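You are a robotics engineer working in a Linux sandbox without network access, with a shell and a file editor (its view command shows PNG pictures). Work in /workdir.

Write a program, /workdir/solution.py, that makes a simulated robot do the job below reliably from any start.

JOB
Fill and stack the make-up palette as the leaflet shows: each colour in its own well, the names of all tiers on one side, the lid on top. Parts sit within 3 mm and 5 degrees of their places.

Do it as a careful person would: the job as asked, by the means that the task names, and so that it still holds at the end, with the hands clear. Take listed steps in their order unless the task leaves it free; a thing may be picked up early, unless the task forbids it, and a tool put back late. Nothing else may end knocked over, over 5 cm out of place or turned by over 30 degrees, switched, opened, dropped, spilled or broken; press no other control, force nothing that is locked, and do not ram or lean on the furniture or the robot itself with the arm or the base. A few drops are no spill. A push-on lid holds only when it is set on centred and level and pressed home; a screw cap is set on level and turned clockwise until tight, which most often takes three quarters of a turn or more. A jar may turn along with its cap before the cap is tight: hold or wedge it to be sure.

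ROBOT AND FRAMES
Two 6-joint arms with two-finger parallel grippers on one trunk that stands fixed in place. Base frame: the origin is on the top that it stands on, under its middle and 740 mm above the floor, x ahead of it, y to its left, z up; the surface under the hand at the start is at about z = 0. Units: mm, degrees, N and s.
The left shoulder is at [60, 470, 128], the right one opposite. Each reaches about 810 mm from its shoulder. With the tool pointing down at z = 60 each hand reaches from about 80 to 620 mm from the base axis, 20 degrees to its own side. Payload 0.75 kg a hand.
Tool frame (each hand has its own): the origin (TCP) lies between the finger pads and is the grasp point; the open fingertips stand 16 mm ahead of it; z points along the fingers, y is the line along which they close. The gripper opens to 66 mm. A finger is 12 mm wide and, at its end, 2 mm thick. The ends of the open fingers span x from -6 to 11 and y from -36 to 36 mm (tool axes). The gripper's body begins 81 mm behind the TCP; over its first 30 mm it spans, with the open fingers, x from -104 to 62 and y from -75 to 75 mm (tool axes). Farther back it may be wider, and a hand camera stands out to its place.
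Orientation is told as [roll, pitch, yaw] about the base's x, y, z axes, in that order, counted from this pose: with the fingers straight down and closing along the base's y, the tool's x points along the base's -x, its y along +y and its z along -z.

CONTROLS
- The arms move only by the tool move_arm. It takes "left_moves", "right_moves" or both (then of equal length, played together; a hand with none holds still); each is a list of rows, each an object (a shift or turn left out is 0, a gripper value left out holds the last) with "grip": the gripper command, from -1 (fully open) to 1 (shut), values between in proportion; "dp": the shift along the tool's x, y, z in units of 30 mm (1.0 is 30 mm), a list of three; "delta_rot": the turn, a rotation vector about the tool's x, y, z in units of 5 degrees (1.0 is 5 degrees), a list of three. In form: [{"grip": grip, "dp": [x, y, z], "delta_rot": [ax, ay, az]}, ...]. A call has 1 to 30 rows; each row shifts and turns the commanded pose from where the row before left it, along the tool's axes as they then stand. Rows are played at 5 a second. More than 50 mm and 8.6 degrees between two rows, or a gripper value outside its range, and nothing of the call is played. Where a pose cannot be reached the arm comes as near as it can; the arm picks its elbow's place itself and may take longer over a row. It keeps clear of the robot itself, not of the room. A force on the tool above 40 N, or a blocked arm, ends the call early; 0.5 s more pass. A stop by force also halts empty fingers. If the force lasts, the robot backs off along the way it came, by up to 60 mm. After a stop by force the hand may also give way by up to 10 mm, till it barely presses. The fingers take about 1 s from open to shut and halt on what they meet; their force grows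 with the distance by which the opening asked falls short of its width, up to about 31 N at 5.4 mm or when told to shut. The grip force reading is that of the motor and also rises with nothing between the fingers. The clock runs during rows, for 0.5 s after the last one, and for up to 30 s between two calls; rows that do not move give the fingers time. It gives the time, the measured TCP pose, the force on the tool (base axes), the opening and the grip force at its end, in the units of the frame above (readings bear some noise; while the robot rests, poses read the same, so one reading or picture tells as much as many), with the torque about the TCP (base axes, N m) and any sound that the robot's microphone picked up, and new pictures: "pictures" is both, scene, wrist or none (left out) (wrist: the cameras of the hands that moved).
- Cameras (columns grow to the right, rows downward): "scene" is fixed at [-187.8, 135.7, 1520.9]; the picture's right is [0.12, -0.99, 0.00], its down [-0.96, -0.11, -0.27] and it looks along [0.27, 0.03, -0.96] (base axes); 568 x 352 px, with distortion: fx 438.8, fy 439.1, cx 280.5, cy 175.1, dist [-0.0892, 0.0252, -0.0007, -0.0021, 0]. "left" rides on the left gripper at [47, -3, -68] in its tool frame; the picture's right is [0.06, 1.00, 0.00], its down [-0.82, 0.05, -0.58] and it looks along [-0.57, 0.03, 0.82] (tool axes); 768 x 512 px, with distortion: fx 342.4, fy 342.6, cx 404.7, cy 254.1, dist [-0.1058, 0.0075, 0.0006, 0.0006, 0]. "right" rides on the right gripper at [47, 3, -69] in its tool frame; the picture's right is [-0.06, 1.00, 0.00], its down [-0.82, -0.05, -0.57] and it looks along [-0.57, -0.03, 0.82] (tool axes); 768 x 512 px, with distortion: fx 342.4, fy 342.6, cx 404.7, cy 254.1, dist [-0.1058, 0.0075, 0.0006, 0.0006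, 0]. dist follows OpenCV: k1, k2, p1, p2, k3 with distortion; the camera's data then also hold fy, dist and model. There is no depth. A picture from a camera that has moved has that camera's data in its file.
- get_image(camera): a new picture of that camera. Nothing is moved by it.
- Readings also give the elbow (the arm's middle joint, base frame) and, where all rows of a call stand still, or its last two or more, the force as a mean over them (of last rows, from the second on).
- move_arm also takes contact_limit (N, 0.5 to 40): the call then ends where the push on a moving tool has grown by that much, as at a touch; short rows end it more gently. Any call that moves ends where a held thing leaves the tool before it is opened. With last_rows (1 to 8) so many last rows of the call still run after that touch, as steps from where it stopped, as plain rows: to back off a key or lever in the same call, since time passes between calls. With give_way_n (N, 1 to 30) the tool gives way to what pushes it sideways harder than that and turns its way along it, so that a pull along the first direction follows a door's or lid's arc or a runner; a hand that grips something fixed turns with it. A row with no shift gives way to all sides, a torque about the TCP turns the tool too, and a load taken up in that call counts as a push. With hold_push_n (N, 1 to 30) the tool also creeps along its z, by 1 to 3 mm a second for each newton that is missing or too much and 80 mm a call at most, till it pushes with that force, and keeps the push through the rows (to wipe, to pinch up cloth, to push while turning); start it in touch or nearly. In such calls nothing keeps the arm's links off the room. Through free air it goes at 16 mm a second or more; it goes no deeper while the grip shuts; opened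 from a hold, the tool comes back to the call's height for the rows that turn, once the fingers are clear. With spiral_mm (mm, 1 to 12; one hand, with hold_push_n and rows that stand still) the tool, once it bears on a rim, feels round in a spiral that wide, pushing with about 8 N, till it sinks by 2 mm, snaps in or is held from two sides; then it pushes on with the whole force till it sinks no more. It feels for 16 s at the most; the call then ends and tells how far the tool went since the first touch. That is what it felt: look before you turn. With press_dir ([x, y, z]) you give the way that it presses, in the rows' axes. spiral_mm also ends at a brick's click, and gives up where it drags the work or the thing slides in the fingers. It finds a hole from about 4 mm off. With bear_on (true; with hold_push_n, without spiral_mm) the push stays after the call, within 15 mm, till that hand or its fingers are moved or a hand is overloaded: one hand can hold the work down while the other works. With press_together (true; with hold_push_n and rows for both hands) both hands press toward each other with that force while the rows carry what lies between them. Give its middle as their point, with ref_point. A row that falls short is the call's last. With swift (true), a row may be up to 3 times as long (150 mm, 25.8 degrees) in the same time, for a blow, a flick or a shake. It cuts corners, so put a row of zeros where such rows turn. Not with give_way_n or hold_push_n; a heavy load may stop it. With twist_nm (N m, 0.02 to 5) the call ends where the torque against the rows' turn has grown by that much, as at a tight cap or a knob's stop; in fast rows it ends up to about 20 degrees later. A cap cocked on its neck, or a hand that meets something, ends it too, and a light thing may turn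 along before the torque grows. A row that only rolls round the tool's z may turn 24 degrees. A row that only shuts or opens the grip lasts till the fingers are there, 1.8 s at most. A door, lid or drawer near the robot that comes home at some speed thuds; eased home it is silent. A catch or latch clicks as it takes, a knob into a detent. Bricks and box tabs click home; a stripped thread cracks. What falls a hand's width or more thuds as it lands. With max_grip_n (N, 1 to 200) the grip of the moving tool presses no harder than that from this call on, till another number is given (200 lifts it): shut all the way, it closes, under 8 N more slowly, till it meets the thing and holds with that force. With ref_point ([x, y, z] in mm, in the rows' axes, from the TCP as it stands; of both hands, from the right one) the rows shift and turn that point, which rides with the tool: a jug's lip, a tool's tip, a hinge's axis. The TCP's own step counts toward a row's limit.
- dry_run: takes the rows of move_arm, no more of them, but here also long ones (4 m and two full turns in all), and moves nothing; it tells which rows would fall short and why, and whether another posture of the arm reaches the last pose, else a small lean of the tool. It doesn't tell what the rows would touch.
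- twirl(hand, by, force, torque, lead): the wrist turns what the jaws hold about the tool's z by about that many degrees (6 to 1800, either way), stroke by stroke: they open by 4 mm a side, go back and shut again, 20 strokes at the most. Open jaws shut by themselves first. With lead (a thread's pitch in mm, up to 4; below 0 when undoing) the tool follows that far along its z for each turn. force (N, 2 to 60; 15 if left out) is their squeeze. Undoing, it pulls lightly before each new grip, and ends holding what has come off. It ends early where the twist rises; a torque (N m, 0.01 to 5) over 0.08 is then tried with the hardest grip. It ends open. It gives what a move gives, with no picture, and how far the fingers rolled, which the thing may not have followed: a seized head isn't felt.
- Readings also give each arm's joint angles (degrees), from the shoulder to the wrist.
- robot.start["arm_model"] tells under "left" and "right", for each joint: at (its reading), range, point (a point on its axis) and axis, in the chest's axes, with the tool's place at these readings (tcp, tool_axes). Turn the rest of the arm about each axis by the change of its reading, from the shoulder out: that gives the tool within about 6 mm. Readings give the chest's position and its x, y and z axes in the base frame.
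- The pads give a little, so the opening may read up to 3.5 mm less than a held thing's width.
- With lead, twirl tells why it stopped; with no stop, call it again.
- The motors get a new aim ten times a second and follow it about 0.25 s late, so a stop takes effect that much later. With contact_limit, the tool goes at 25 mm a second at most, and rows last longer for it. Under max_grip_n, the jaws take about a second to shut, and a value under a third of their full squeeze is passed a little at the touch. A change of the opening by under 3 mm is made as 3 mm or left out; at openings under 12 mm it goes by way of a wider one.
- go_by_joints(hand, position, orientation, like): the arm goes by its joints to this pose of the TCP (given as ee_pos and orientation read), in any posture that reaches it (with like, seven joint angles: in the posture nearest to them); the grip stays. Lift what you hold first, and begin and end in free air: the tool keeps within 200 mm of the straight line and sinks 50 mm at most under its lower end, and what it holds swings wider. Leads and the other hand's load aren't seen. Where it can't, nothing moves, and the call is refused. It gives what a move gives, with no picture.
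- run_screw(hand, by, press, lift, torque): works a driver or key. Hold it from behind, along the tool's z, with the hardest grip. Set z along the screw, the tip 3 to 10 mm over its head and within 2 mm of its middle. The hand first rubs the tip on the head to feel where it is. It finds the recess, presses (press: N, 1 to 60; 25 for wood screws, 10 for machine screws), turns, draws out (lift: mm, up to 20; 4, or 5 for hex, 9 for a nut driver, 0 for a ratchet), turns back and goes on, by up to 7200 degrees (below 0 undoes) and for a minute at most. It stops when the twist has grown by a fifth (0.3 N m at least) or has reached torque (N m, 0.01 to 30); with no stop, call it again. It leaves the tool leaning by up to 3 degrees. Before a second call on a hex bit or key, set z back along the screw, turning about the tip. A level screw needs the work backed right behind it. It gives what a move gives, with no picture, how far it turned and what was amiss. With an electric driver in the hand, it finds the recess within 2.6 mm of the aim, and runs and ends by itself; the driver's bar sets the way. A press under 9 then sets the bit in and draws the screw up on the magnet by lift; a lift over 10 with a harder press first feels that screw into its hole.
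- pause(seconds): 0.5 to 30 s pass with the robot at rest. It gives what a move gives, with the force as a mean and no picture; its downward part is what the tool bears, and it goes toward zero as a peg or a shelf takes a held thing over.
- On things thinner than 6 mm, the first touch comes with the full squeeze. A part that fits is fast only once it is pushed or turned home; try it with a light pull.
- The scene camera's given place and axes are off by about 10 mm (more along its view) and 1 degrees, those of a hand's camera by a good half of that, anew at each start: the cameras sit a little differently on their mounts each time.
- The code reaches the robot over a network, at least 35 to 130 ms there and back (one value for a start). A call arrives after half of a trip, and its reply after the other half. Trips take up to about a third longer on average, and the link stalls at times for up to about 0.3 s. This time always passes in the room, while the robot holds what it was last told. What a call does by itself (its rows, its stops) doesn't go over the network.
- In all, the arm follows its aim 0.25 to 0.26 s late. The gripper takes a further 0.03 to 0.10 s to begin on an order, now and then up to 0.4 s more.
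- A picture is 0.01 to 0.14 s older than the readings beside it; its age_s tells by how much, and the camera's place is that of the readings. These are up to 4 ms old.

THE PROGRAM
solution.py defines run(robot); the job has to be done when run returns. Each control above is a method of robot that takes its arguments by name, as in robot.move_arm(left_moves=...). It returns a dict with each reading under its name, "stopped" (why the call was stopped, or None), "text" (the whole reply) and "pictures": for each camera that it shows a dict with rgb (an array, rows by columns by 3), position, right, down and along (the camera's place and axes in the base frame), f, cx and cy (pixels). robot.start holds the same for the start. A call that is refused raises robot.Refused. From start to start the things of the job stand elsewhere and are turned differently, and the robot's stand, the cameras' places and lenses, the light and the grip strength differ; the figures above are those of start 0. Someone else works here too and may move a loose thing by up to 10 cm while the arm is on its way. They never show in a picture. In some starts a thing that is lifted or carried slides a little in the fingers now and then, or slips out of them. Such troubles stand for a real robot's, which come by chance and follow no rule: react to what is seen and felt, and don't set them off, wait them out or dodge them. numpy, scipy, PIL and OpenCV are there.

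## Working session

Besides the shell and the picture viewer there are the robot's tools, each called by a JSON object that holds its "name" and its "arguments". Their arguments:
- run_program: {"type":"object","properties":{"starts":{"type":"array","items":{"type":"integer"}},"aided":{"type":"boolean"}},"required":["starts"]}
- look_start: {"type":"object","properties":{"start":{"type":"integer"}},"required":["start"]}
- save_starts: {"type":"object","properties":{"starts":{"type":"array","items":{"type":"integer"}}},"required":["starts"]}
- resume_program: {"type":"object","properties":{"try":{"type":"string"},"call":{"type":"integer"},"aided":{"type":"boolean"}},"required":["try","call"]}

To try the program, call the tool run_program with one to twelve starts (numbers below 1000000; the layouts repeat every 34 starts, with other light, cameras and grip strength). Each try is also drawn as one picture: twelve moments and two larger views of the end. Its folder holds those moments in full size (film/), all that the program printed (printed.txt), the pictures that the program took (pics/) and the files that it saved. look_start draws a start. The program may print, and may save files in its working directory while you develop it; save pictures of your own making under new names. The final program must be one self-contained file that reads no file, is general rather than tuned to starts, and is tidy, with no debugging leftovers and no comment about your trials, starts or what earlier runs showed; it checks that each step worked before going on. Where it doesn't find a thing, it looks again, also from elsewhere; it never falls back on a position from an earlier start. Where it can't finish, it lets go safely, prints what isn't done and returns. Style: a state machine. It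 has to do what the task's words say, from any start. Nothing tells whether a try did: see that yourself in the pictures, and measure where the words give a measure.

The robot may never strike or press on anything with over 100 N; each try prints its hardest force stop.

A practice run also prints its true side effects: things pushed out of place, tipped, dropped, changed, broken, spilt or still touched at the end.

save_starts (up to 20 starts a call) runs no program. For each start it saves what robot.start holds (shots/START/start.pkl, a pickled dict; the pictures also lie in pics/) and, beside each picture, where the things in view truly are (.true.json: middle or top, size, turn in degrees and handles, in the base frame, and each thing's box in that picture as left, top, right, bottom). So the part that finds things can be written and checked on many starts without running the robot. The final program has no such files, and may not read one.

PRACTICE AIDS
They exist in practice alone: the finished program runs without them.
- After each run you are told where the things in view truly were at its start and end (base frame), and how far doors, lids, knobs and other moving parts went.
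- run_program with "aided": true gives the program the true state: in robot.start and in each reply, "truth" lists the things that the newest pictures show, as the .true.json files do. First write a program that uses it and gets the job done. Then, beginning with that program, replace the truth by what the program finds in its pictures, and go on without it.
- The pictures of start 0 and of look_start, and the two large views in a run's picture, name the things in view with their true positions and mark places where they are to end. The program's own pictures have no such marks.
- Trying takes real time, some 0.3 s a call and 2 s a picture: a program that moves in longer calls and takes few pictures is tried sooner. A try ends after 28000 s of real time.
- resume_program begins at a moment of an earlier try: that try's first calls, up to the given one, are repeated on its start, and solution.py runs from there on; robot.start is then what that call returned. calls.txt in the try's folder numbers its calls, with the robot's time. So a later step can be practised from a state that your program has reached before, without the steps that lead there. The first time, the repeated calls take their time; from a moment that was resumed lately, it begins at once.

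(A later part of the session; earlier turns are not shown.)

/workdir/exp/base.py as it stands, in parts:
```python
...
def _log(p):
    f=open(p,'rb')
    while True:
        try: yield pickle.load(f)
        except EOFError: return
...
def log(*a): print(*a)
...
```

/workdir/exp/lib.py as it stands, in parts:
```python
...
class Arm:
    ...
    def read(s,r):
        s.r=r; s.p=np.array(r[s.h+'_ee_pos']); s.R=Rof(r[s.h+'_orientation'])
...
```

{"name": "run_program", "arguments": {"starts": [200,201,202,203,204,205]}}

```text
start 200: the program ran to its end; ended at 1330 s after 576 calls; force stops 0; side effects: none; picture: runs/037_start200/film.png
truly, at the start (base frame, mm): palette base middle [172.0, 224.0, 11.0], turned 157.0 degrees; pink blush pan middle [415.0, 18.0, 5.0], turned 109.0 degrees; beige blush pan middle [306.0, -58.0, 5.0], turned 105.0 degrees; orange blush pan middle [492.0, 296.0, 5.0], turned -80.0 degrees; pink palette tier middle [456.0, 471.0, 11.0], turned 72.0 degrees; cream eyeshadow pan middle [481.0, -114.0, 6.0], turned -126.0 degrees; yellow eyeshadow pan middle [525.0, -315.0, 6.0], turned -20.0 degrees; orange eyeshadow pan middle [400.0, 155.0, 6.0], turned 24.0 degrees; red eyeshadow pan middle [510.0, -195.0, 6.0], turned 140.0 degrees; brown eyeshadow pan middle [419.0, 97.0, 6.0], turned 82.0 degrees; teal palette tier middle [342.0, 348.0, 11.0], turned -85.0 degrees; silver eyeshadow pan middle [518.0, -250.0, 6.0], turned 16.0 degrees; green eyeshadow pan middle [181.0, 48.0, 6.0], turned -17.0 degrees; blue eyeshadow pan middle [460.0, 192.0, 6.0], turned 161.0 degrees; purple eyeshadow pan middle [314.0, 108.0, 6.0], turned -119.0 degrees; black eyeshadow pan middle [137.0, -6.0, 6.0], turned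 -170.0 degrees
truly, at the end (base frame, mm): palette base middle [172.0, 224.0, 11.0], turned 157.0 degrees; pink palette tier middle [173.0, 225.0, 27.0], turned 157.0 degrees; palette lid middle [173.0, 224.0, 72.0], turned -23.0 degrees; face tissues box middle [700.0, -530.0, 60.0], turned -81.0 degrees
calls 576 real 1374
 4.2 F [0.6, 1.2, 12.8]
RELEASE lid [call 571]
CHECK lid [call 573]
  check [ 0.24 -0.55  0.88] tilt 0.4 high 1.5 q 0.84 
CHOOSE lid [call 574]
FINISH lid [call 574]
The palette is filled and closed.

start 201: the program ran to its end; ended at 968 s after 381 calls; force stops 0; side effects: none; picture: runs/037_start201/film.png
truly, at the start (base frame, mm): palette base middle [325.0, 100.0, 11.0], turned -90.0 degrees; pink blush pan middle [302.0, -46.0, 5.0], turned 93.0 degrees; beige blush pan middle [483.0, 70.0, 5.0], turned 98.0 degrees; orange blush pan middle [509.0, 358.0, 5.0], turned -53.0 degrees; pink palette tier middle [234.0, 323.0, 11.0], turned -86.0 degrees; cream eyeshadow pan middle [433.0, 373.0, 6.0], turned -109.0 degrees; yellow eyeshadow pan middle [292.0, -120.0, 6.0], turned -46.0 degrees; orange eyeshadow pan middle [466.0, 164.0, 6.0], turned -66.0 degrees; red eyeshadow pan middle [410.0, 39.0, 6.0], turned -106.0 degrees; brown eyeshadow pan middle [606.0, 381.0, 6.0], turned 93.0 degrees; teal palette tier middle [366.0, 373.0, 11.0], turned 89.0 degrees; silver eyeshadow pan middle [389.0, -162.0, 6.0], turned 98.0 degrees; green eyeshadow pan middle [211.0, 103.0, 6.0], turned 168.0 degrees; blue eyeshadow pan middle [243.0, 181.0, 6.0], turned -127.0 degrees; purple eyeshadow pan middle [400.0, 236.0, 6.0], turned -152.0 degrees; black eyeshadow pan middle [428.0, 89.0, 6.0], turned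 -20.0 degrees
truly, at the end (base frame, mm): palette base middle [323.0, 100.0, 11.0], turned -89.0 degrees; pink palette tier middle [323.0, 101.0, 27.0], turned -89.0 degrees; teal palette tier middle [323.0, 101.0, 43.0], turned -89.0 degrees; white palette tier middle [323.0, 102.0, 59.0], turned -89.0 degrees; eyeshadow applicator middle [323.0, 55.0, 69.0], turned 91.0 degrees; eyeshadow applicator middle [322.0, 149.0, 69.0], turned -89.0 degrees; palette lid middle [323.0, 102.0, 72.0], turned 91.0 degrees; face tissues box middle [700.0, -480.0, 60.0], turned -81.0 degrees
calls 381 real 1074
 10.9 F [0.7, 0.0, 7.7]
RELEASE lid [call 377]
CHECK lid [call 379]
  check [ 0.18  0.78 -0.07] tilt 0.3 high 0.5 q 0.86 
CHOOSE lid [call 380]
FINISH lid [call 380]
The palette is filled and closed.

start 202: the program ran to its end; ended at 966 s after 386 calls; force stops 0; side effects: none; picture: runs/037_start202/film.png
truly, at the start (base frame, mm): palette base middle [325.0, 50.0, 11.0], turned -90.0 degrees; pink blush pan middle [429.0, 277.0, 5.0], turned 79.0 degrees; beige blush pan middle [179.0, 54.0, 5.0], turned 75.0 degrees; orange blush pan middle [434.0, 178.0, 5.0], turned 73.0 degrees; pink palette tier middle [238.0, 305.0, 11.0], turned -75.0 degrees; cream eyeshadow pan middle [220.0, 162.0, 6.0], turned 170.0 degrees; yellow eyeshadow pan middle [415.0, -52.0, 6.0], turned -13.0 degrees; orange eyeshadow pan middle [458.0, 413.0, 6.0], turned -72.0 degrees; red eyeshadow pan middle [362.0, -88.0, 6.0], turned 26.0 degrees; brown eyeshadow pan middle [255.0, 109.0, 6.0], turned 154.0 degrees; teal palette tier middle [340.0, 328.0, 11.0], turned -86.0 degrees; silver eyeshadow pan middle [601.0, -258.0, 6.0], turned -21.0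 degrees; green eyeshadow pan middle [421.0, 79.0, 6.0], turned -50.0 degrees; blue eyeshadow pan middle [401.0, -156.0, 6.0], turned 149.0 degrees; purple eyeshadow pan middle [607.0, 314.0, 6.0], turned -173.0 degrees; black eyeshadow pan middle [452.0, -315.0, 6.0], turned -66.0 degrees
truly, at the end (base frame, mm): palette base middle [325.0, 50.0, 11.0], turned -90.0 degrees; pink palette tier middle [326.0, 50.0, 27.0], turned -90.0 degrees; teal palette tier middle [326.0, 51.0, 43.0], turned -90.0 degrees; silver eyeshadow pan middle [326.0, 124.0, 54.0], turned 78.0 degrees; green eyeshadow pan middle [326.0, 87.0, 54.0], turned 122.0 degrees; blue eyeshadow pan middle [326.0, 51.0, 54.0], turned 40.0 degrees; purple eyeshadow pan middle [326.0, 14.0, 54.0], turned 139.0 degrees; white palette tier middle [326.0, 51.0, 59.0], turned -90.0 degrees; eyeshadow applicator middle [326.0, 3.0, 69.0], turned -90.0 degrees; eyeshadow applicator middle [326.0, 98.0, 69.0], turned -90.0 degrees; palette lid middle [326.0, 51.0, 72.0], turned 90.0 degrees; face tissues box middle [700.0, -530.0, 60.0], turned -81.0 degrees
calls 386 real 1066
s 4.1 F [0.8, 0.8, 6.7]
RELEASE lid [call 382]
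CHECK lid [call 384]
  check [ 0.36 -0.82 -0.29] tilt 0.2 high 0.0 q 0.87 
CHOOSE lid [call 385]
FINISH lid [call 385]
The palette is filled and closed.

start 203: the program ran to its end; ended at 999 s after 433 calls; force stops 0; side effects: none; picture: runs/037_start203/film.png
truly, at the start (base frame, mm): palette base middle [307.0, 83.0, 11.0], turned -83.0 degrees; pink blush pan middle [463.0, -124.0, 5.0], turned 166.0 degrees; beige blush pan middle [488.0, 77.0, 5.0], turned -71.0 degrees; orange blush pan middle [357.0, 396.0, 5.0], turned 12.0 degrees; pink palette tier middle [87.0, 227.0, 11.0], turned 14.0 degrees; cream eyeshadow pan middle [158.0, 36.0, 6.0], turned 69.0 degrees; yellow eyeshadow pan middle [380.0, 151.0, 6.0], turned -88.0 degrees; orange eyeshadow pan middle [485.0, 289.0, 6.0], turned 139.0 degrees; red eyeshadow pan middle [176.0, -58.0, 6.0], turned 40.0 degrees; brown eyeshadow pan middle [461.0, -3.0, 6.0], turned -84.0 degrees; teal palette tier middle [261.0, 332.0, 11.0], turned -73.0 degrees; silver eyeshadow pan middle [73.0, -85.0, 6.0], turned -23.0 degrees; green eyeshadow pan middle [451.0, 151.0, 6.0], turned 75.0 degrees; blue eyeshadow pan middle [399.0, 286.0, 6.0], turned -99.0 degrees; purple eyeshadow pan middle [387.0, 217.0, 6.0], turned -76.0 degrees; black eyeshadow pan middle [395.0, 0.0, 6.0], turned 178.0 degrees
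truly, at the end (base frame, mm): palette base middle [307.0, 83.0, 11.0], turned -83.0 degrees; pink palette tier middle [307.0, 83.0, 27.0], turned -83.0 degrees; teal palette tier middle [307.0, 83.0, 43.0], turned -83.0 degrees; white palette tier middle [307.0, 82.0, 59.0], turned -83.0 degrees; eyeshadow applicator middle [302.0, 129.0, 69.0], turned -83.0 degrees; eyeshadow applicator middle [313.0, 35.0, 69.0], turned -84.0 degrees; palette lid middle [308.0, 82.0, 72.0], turned -83.0 degrees; face tissues box middle [700.0, -530.0, 60.0], turned -81.0 degrees
calls 433 real 1113
.9 F [-1.2, -0.9, 6.0]
RELEASE lid [call 429]
CHECK lid [call 431]
  check [ 0.17 -0.17 -0.71] tilt 0.2 high -0.4 q 0.86 
CHOOSE lid [call 432]
FINISH lid [call 432]
The palette is filled and closed.

start 204: the program ran to its end; ended at 910 s after 360 calls; force stops 0; side effects: none; picture: runs/037_start204/film.png
truly, at the start (base frame, mm): palette base middle [325.0, 150.0, 11.0], turned -90.0 degrees; pink blush pan middle [421.0, 58.0, 5.0], turned -94.0 degrees; beige blush pan middle [358.0, 487.0, 5.0], turned -20.0 degrees; orange blush pan middle [421.0, 332.0, 5.0], turned -13.0 degrees; pink palette tier middle [86.0, 263.0, 11.0], turned 86.0 degrees; cream eyeshadow pan middle [238.0, 232.0, 6.0], turned -121.0 degrees; yellow eyeshadow pan middle [318.0, -20.0, 6.0], turned 106.0 degrees; orange eyeshadow pan middle [492.0, 324.0, 6.0], turned 14.0 degrees; red eyeshadow pan middle [401.0, 172.0, 6.0], turned 44.0 degrees; brown eyeshadow pan middle [308.0, 304.0, 6.0], turned -12.0 degrees; teal palette tier middle [459.0, 586.0, 11.0], turned -172.0 degrees; silver eyeshadow pan middle [580.0, -123.0, 6.0], turned 35.0 degrees; green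 eyeshadow pan middle [456.0, 226.0, 6.0], turned -2.0 degrees; blue eyeshadow pan middle [180.0, 194.0, 6.0], turned -141.0 degrees; purple eyeshadow pan middle [487.0, 394.0, 6.0], turned 154.0 degrees; black eyeshadow pan middle [504.0, 183.0, 6.0], turned -21.0 degrees
truly, at the end (base frame, mm): palette base middle [325.0, 150.0, 11.0], turned -90.0 degrees; pink palette tier middle [325.0, 150.0, 27.0], turned -90.0 degrees; teal palette tier middle [324.0, 149.0, 43.0], turned -90.0 degrees; white palette tier middle [324.0, 149.0, 59.0], turned -90.0 degrees; palette lid middle [324.0, 149.0, 72.0], turned 90.0 degrees; face tissues box middle [700.0, -430.0, 60.0], turned -81.0 degrees
calls 360 real 1025
ps 4.0 F [-0.3, -0.3, 9.4]
RELEASE lid [call 356]
CHECK lid [call 358]
  check [0.64 0.08 0.42] tilt 0.4 high 1.2 q 0.86 
CHOOSE lid [call 359]
FINISH lid [call 359]
The palette is filled and closed.

start 205: the program ran to its end; ended at 1076 s after 464 calls; force stops 0; side effects: none; picture: runs/037_start205/film.png
truly, at the start (base frame, mm): palette base middle [296.0, 161.0, 11.0], turned -83.0 degrees; pink blush pan middle [417.0, 119.0, 5.0], turned 175.0 degrees; beige blush pan middle [402.0, 188.0, 5.0], turned 179.0 degrees; orange blush pan middle [451.0, 439.0, 5.0], turned 85.0 degrees; pink palette tier middle [208.0, 392.0, 11.0], turned -91.0 degrees; cream eyeshadow pan middle [389.0, -51.0, 6.0], turned -141.0 degrees; yellow eyeshadow pan middle [333.0, -10.0, 6.0], turned -15.0 degrees; orange eyeshadow pan middle [210.0, 226.0, 6.0], turned -129.0 degrees; red eyeshadow pan middle [139.0, 187.0, 6.0], turned 32.0 degrees; brown eyeshadow pan middle [414.0, 359.0, 6.0], turned 112.0 degrees; teal palette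 tier middle [323.0, 382.0, 11.0], turned -79.0 degrees; silver eyeshadow pan middle [604.0, -143.0, 6.0], turned 176.0 degrees; green eyeshadow pan middle [270.0, -23.0, 6.0], turned 60.0 degrees; blue eyeshadow pan middle [271.0, -219.0, 6.0], turned -34.0 degrees; purple eyeshadow pan middle [138.0, 319.0, 6.0], turned 14.0 degrees; black eyeshadow pan middle [355.0, -140.0, 6.0], turned -48.0 degrees
truly, at the end (base frame, mm): palette base middle [296.0, 161.0, 11.0], turned -83.0 degrees; pink palette tier middle [296.0, 161.0, 27.0], turned -84.0 degrees; teal palette tier middle [297.0, 161.0, 43.0], turned -84.0 degrees; white palette tier middle [297.0, 160.0, 59.0], turned -84.0 degrees; palette lid middle [297.0, 160.0, 72.0], turned -84.0 degrees; face tissues box middle [650.0, -430.0, 60.0], turned -81.0 degrees
calls 464 real 1159
5.9 F [-1.3, 1.3, 16.5]
RELEASE lid [call 460]
CHECK lid [call 462]
  check [ 0.3  -1.18  0.24] tilt 0.4 high 0.9 q 0.87 
CHOOSE lid [call 463]
FINISH lid [call 463]
The palette is filled and closed.
```

```bash
cd /workdir; python3 exp/sumry.py 037 | cut -c1-130 | grep -v "TRUE \[-9[345]" | head -70
```

```text
037_start200 calls 574 relays 7
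   APPROACH@109 pink tier: the pink tier is not where it was
   INSPECT@221 red pan: the fingers are not at the right height
   INSPECT@264 brown pan: the fingers are not at the right height
   LOWER@403 black pan: it does not go down
   LOWER@410 black pan: it does not go down
   APPROACH@480 first applicator: the first applicator is not where it was
   FINISH@574 The palette is filled and closed.
037_start201 calls 380 relays 2
   GRASP@126 cream pan: the cream pan is not where it was
   ~blue pan@269 held [ 0.07  0.   -2.99] [0.   0.74 0.  ] slid 3.2 q 0.78 opening 25.9
   ~lid@372 held [ 0.7   0.08 -7.2 ] [-0.04  0.19 -0.2 ] slid 7.6 q 0.83 opening 53.3
   FINISH@380 The palette is filled and closed.
037_start202 calls 385 relays 1
   FINISH@385 The palette is filled and closed.
037_start203 calls 432 relays 2
   LOWER@64 pink blush: it does not go down
   ~pink tier@156 held [-0.08 -0.03 -5.56] [-0.01  0.14 -0.07] slid 5.8 q 0.71 opening 53.5
   LOWER@172 cream pan: it does not go down
   APPROACH@202 orange pan: the orange pan is not where it was
   ~second applicator@408 held [ 0.22  0.07 -2.26] [-0.02  0.09  0.03] slid 2.3 q 0.8 opening 10.3
   FINISH@432 The palette is filled and closed.
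037_start204 calls 359 relays 2
   FINISH@359 The palette is filled and closed.
037_start205 calls 463 relays 5
   ALIGN@142 cream pan: align ended early (stopped in row 11 (left hand): the held thing left the tool; the commanded pose 
   RECOVER@143 cream pan: the cream pan is not where it was
   LOWER@268 silver pan: it does not go down
   FINISH@463 The palette is filled and closed.
at grasp 137 xy [0.54 1.01 1.72] z [-1.49 -0.81  0.1   0.93  1.67]
gripped 137 xy [0.44 1.18 2.03] z [-3.14 -0.86  0.07  1.19  3.15]
down 161 xy [0.52 0.95 1.55] z [-0.81 -0.16  0.6   2.02  3.4 ]
stages [  0 137  17   6   1] slid [4.5  7.06 7.44]
```

View /workdir/runs/037_start200/film.png

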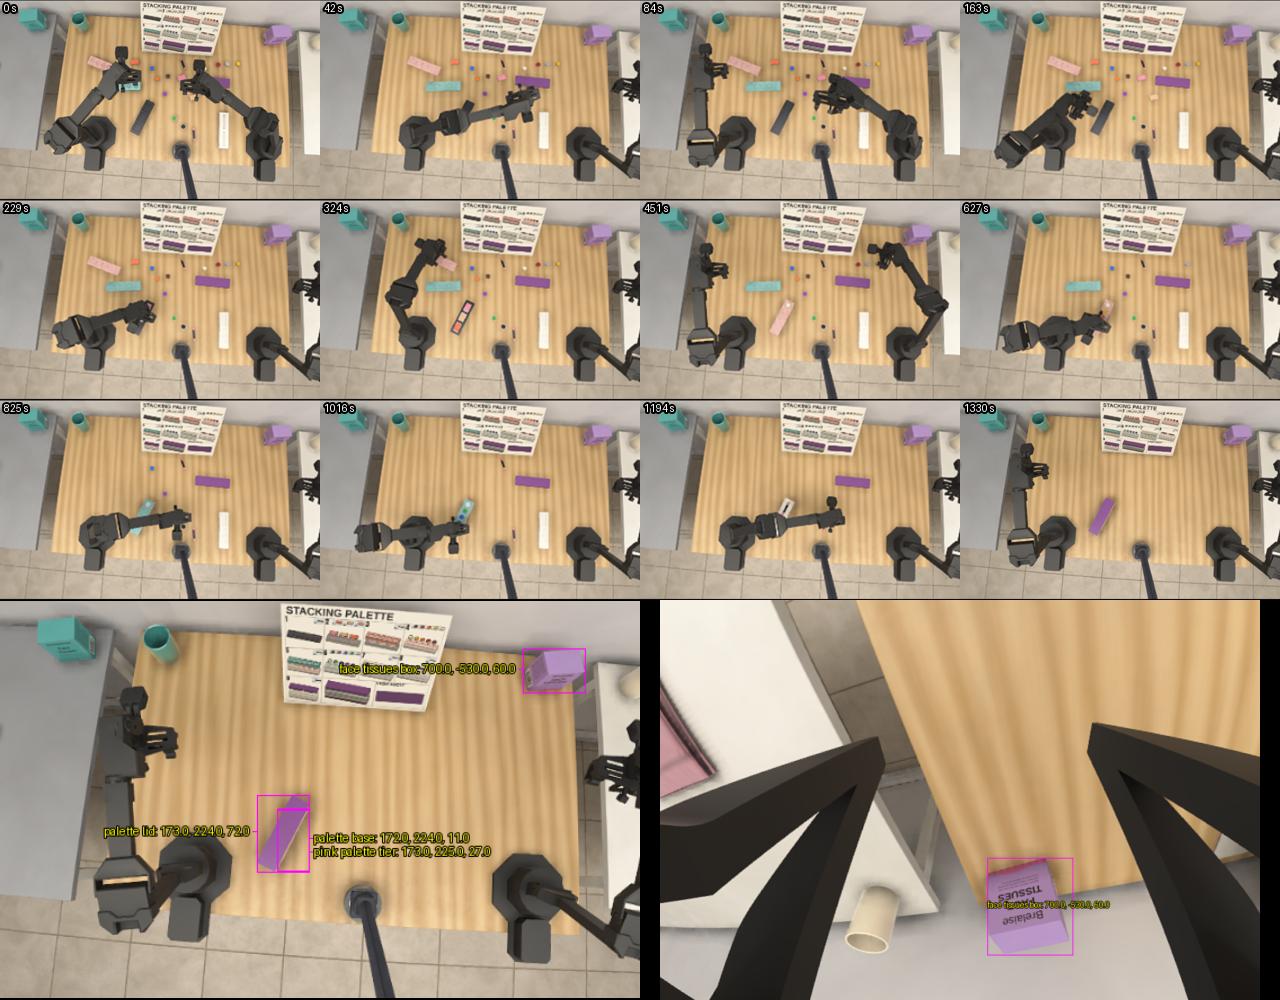

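```bash
cd /workdir; head -5 runs/037_start200/calls.txt; ls runs/037_start200/pics | head -4; grep -n "^CHECK\|^CHOOSE" runs/037_start200/out.txt | sed -n 1,8p; cat > exp/verify.py <<'E'
import sys,glob,re,cv2,numpy as np,os
rows=[]
for d in sorted(sum((glob.glob(f'/workdir/runs/{p}*') for p in sys.argv[1:]),[])):
    pics={int(os.path.basename(p).split('_')[0]):p for p in glob.glob(d+'/pics/*.png') if 'scene' not in p}
    at={}
    if os.path.exists(d+'/out.txt'):
        for m in re.finditer(r'^CHECK (.*) \[call (\d+)\]',open(d+'/out.txt').read(),re.M): at[m[1]]=min((k for k in pics if k>int(m[2])),default=max(pics))
    else:
        calls=[(int(m[1]),float(m[2])) for m in re.finditer(r'^(\d+) ([\d.]+) s',open(d+'/calls.txt').read(),re.M)]
        for m in re.finditer(r'^(.*): in place after (\d+) s',open(d+'/printed.txt').read(),re.M):
            last=max(k for k,t in calls if t<=float(m[2])+0.6); at[m[1]]=max(k for k in pics if k<=last)
    row=[]
    for n in ('orange blush','brown pan','black pan','second applicator','lid'):
        im=cv2.resize(cv2.imread(pics[at[n]]),(384,256),interpolation=cv2.INTER_AREA) if n in at else np.zeros((256,384,3),np.uint8)
        row.append(im)
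    cv2.putText(row[0],d.split('start')[-1],(5,245),0,0.8,(255,255,255),2); rows.append(np.hstack(row))
cv2.imwrite('/workdir/v/a.png',np.vstack(rows))
E
rm -f v/a.png; python3 exp/verify.py 037
```

```text
1 0.8 s go_by_joints
2 3.8 s move_arm
3 4.6 s go_by_joints
4 9.0 s move_arm
5 12.4 s move_arm
000_left.json
000_left.png
000_right.json
000_right.png
11:CHOOSE base [call 38]
15:CHOOSE base [call 41]
34:CHECK pink blush [call 57]
37:CHOOSE pink blush [call 58]
56:CHECK beige blush [call 71]
59:CHOOSE beige blush [call 72]
79:CHECK orange blush [call 105]
82:CHOOSE orange blush [call 106]
```

View /workdir/v/a.png

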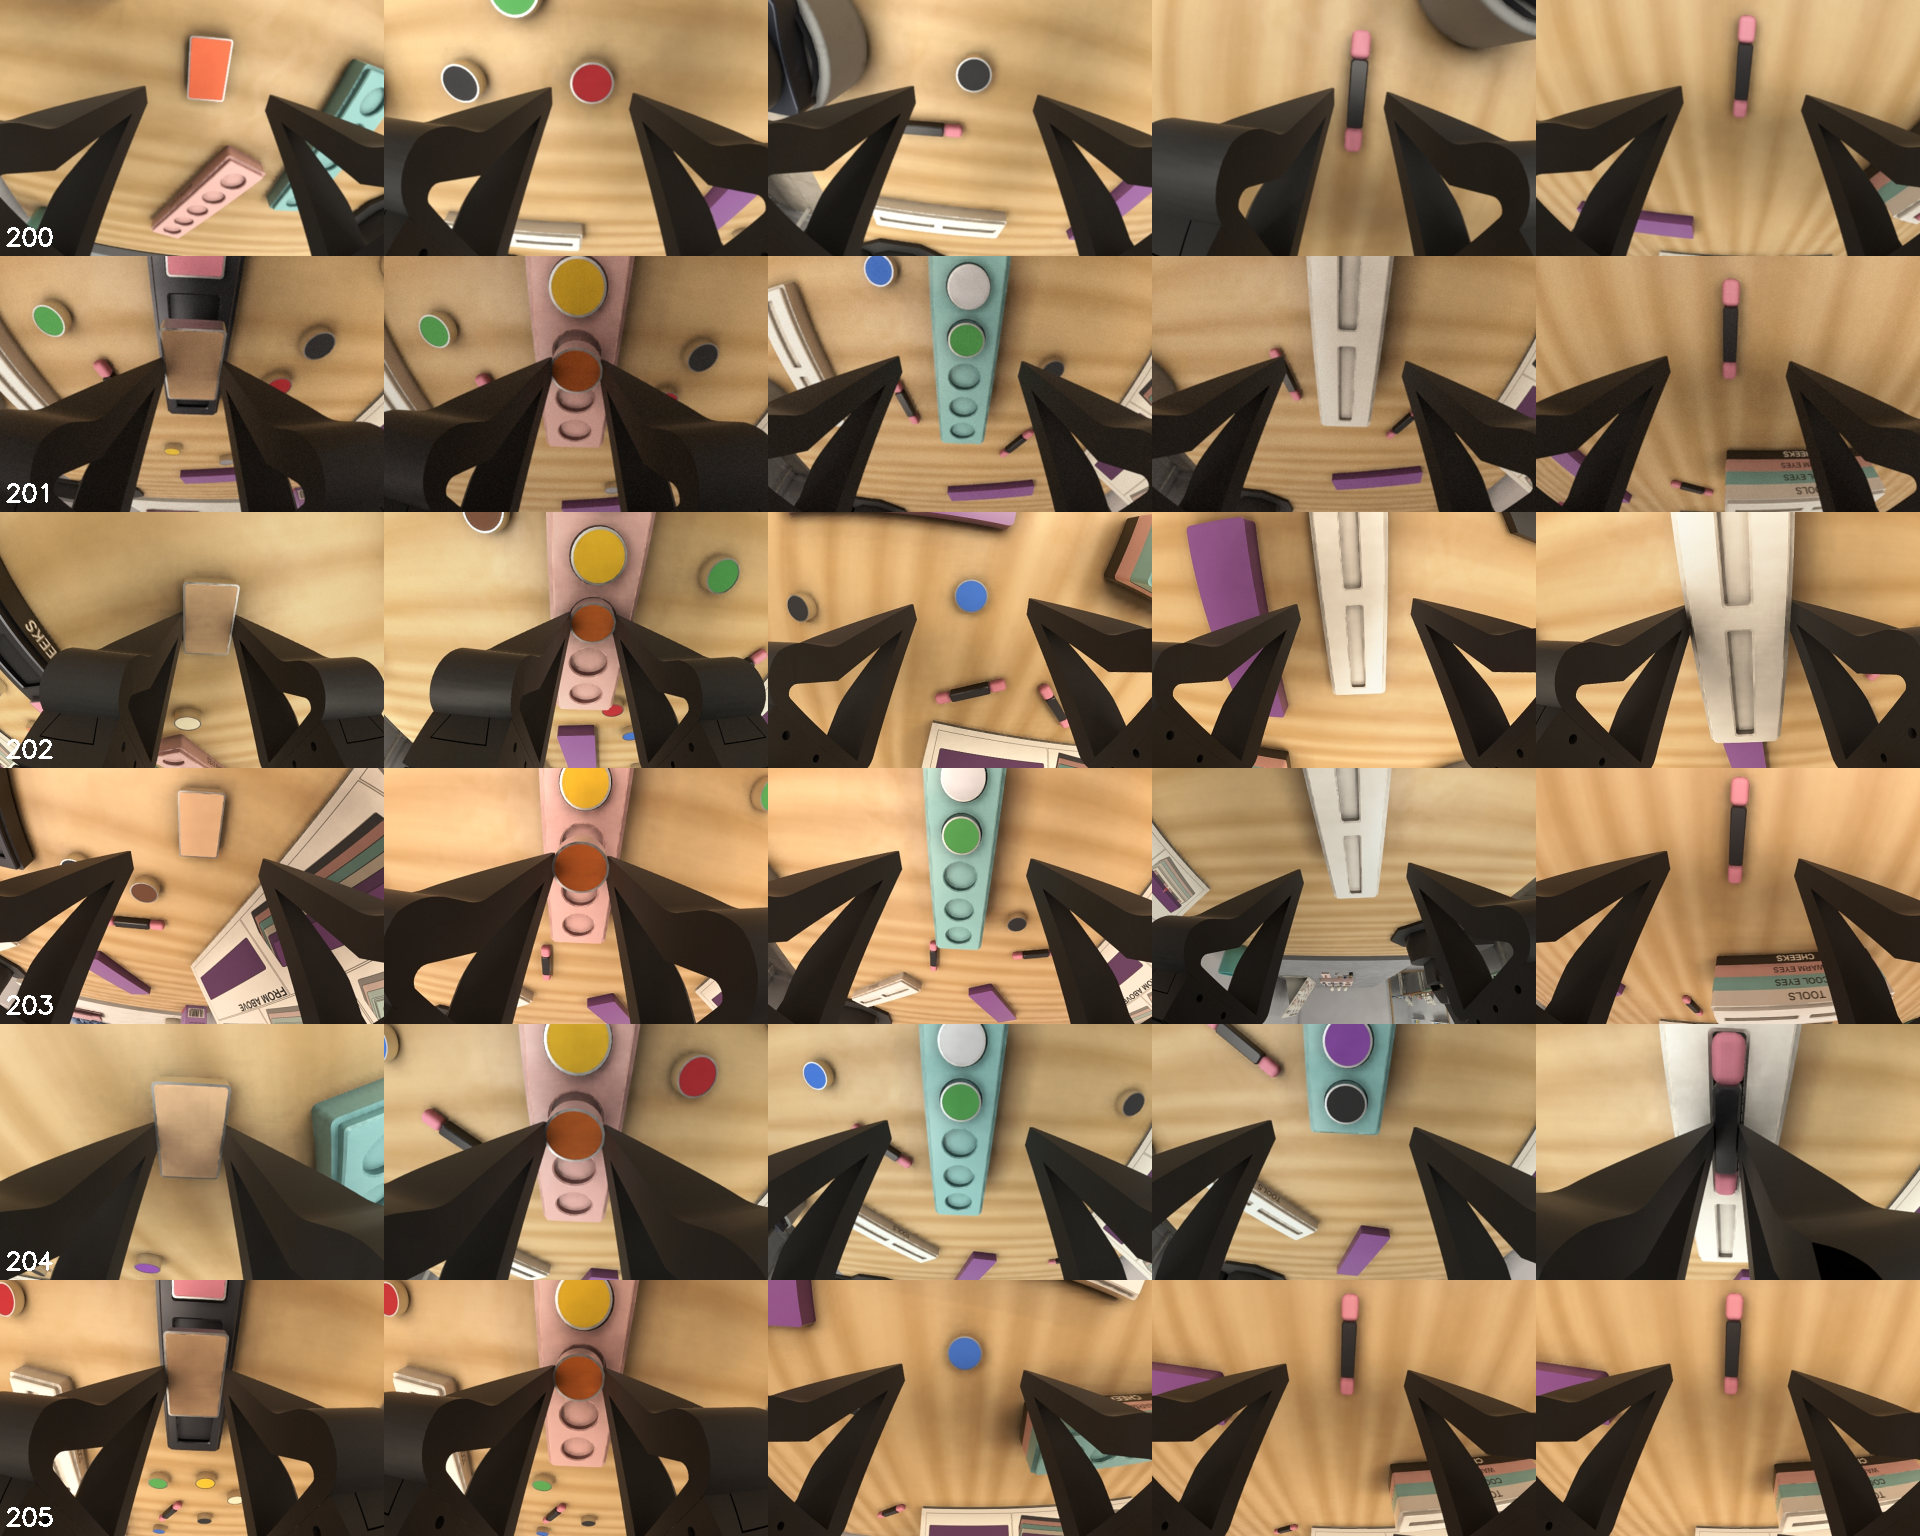

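```bash
cd /workdir; ls runs/037_start204/pics | grep png | tail -5; ls runs/037_start204/pics | grep -c png; cat runs/037_start204/pics/$(ls runs/037_start204/pics | grep json | tail -1) | tr -d ' \n' | cut -c1-600; echo; tail -3 runs/037_start204/calls.txt; ls runs/037_start204/pics | grep png | head -50 | tr '\n' ' '; python3 - <<'E'
import sys; sys.path.insert(0,'/workdir/exp')
from base import _log
L=list(_log('/workdir/runs/037_start204/log.pk')); P=[i for i,(n,k,r) in enumerate(L) if r.get('pictures')]; print(len(P),P[:50],P[-3:])
E
```

```text
398_left.png
400_left.png
402_left.png
405_left.png
409_left.png
176
{"position":[326.4,196.1,204.2],"right":[0.9982,0.0501,-0.032],"down":[0.0594,-0.8275,0.5584],"along":[0.0014,-0.5593,-0.829],"f":342.4,"cx":404.7,"cy":254.1,"fy":342.6,"dist":[-0.1058,0.0075,0.0006,0.0006,0],"model":"radial","age_s":0.027}

358 902.9 s move_arm
359 904.8 s move_arm
360 909.5 s move_arm
000_left.png 000_right.png 000_scene.png 006_left.png 007_left.png 009_left.png 010_left.png 012_left.png 013_left.png 015_left.png 016_left.png 018_left.png 019_left.png 021_left.png 022_left.png 024_left.png 025_left.png 027_left.png 028_left.png 031_right.png 033_right.png 034_right.png 036_right.png 037_right.png 039_right.png 040_right.png 042_right.png 043_right.png 045_right.png 046_right.png 048_right.png 049_right.png 051_right.png 052_right.png 054_right.png 060_left.png 063_left.png 065_left.png 066_left.png 069_left.png 073_left.png 075_left.png 077_left.png 081_left.png 083_left.png 084_left.png 087_left.png 089_left.png 091_left.png 094_left.png 174 [0, 5, 6, 7, 8, 9, 10, 11, 12, 13, 14, 15, 16, 17, 18, 19, 20, 22, 23, 24, 25, 26, 27, 28, 29, 30, 31, 32, 33, 34, 35, 36, 37, 41, 43, 45, 46, 48, 51, 53, 55, 58, 60, 61, 63, 65, 67, 69, 72, 74] [353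, 355, 359]
```

```bash
cd /workdir; cat > exp/verify.py <<'E'
import sys,glob,re,cv2,numpy as np,os
sys.path.insert(0,'/workdir/exp')
from base import _log
rows=[]
for d in sorted(sum((glob.glob(f'/workdir/runs/{p}*') for p in sys.argv[1:]),[])):
    L=list(_log(d+'/log.pk')); at={}
    for m in re.finditer(r'^CHECK (.*) \[call (\d+)\]',open(d+'/out.txt').read(),re.M): at[m[1]]=int(m[2])+1
    row=[]
    for n in ('orange blush','brown pan','black pan','second applicator','lid'):
        P=L[at[n]][2].get('pictures') if n in at else None
        row.append(cv2.resize(cv2.imdecode(list(P.values())[0]['rgb'],1)[...,::-1],(384,256),interpolation=cv2.INTER_AREA) if P else np.zeros((256,384,3),np.uint8))
    cv2.putText(row[0],d.split('start')[-1],(5,245),0,0.8,(255,255,255),2); rows.append(np.hstack(row))
cv2.imwrite('/workdir/v/a.png',np.vstack(rows))
E
rm -f v/a.png; python3 exp/verify.py 037
```

```text
(no output)
```

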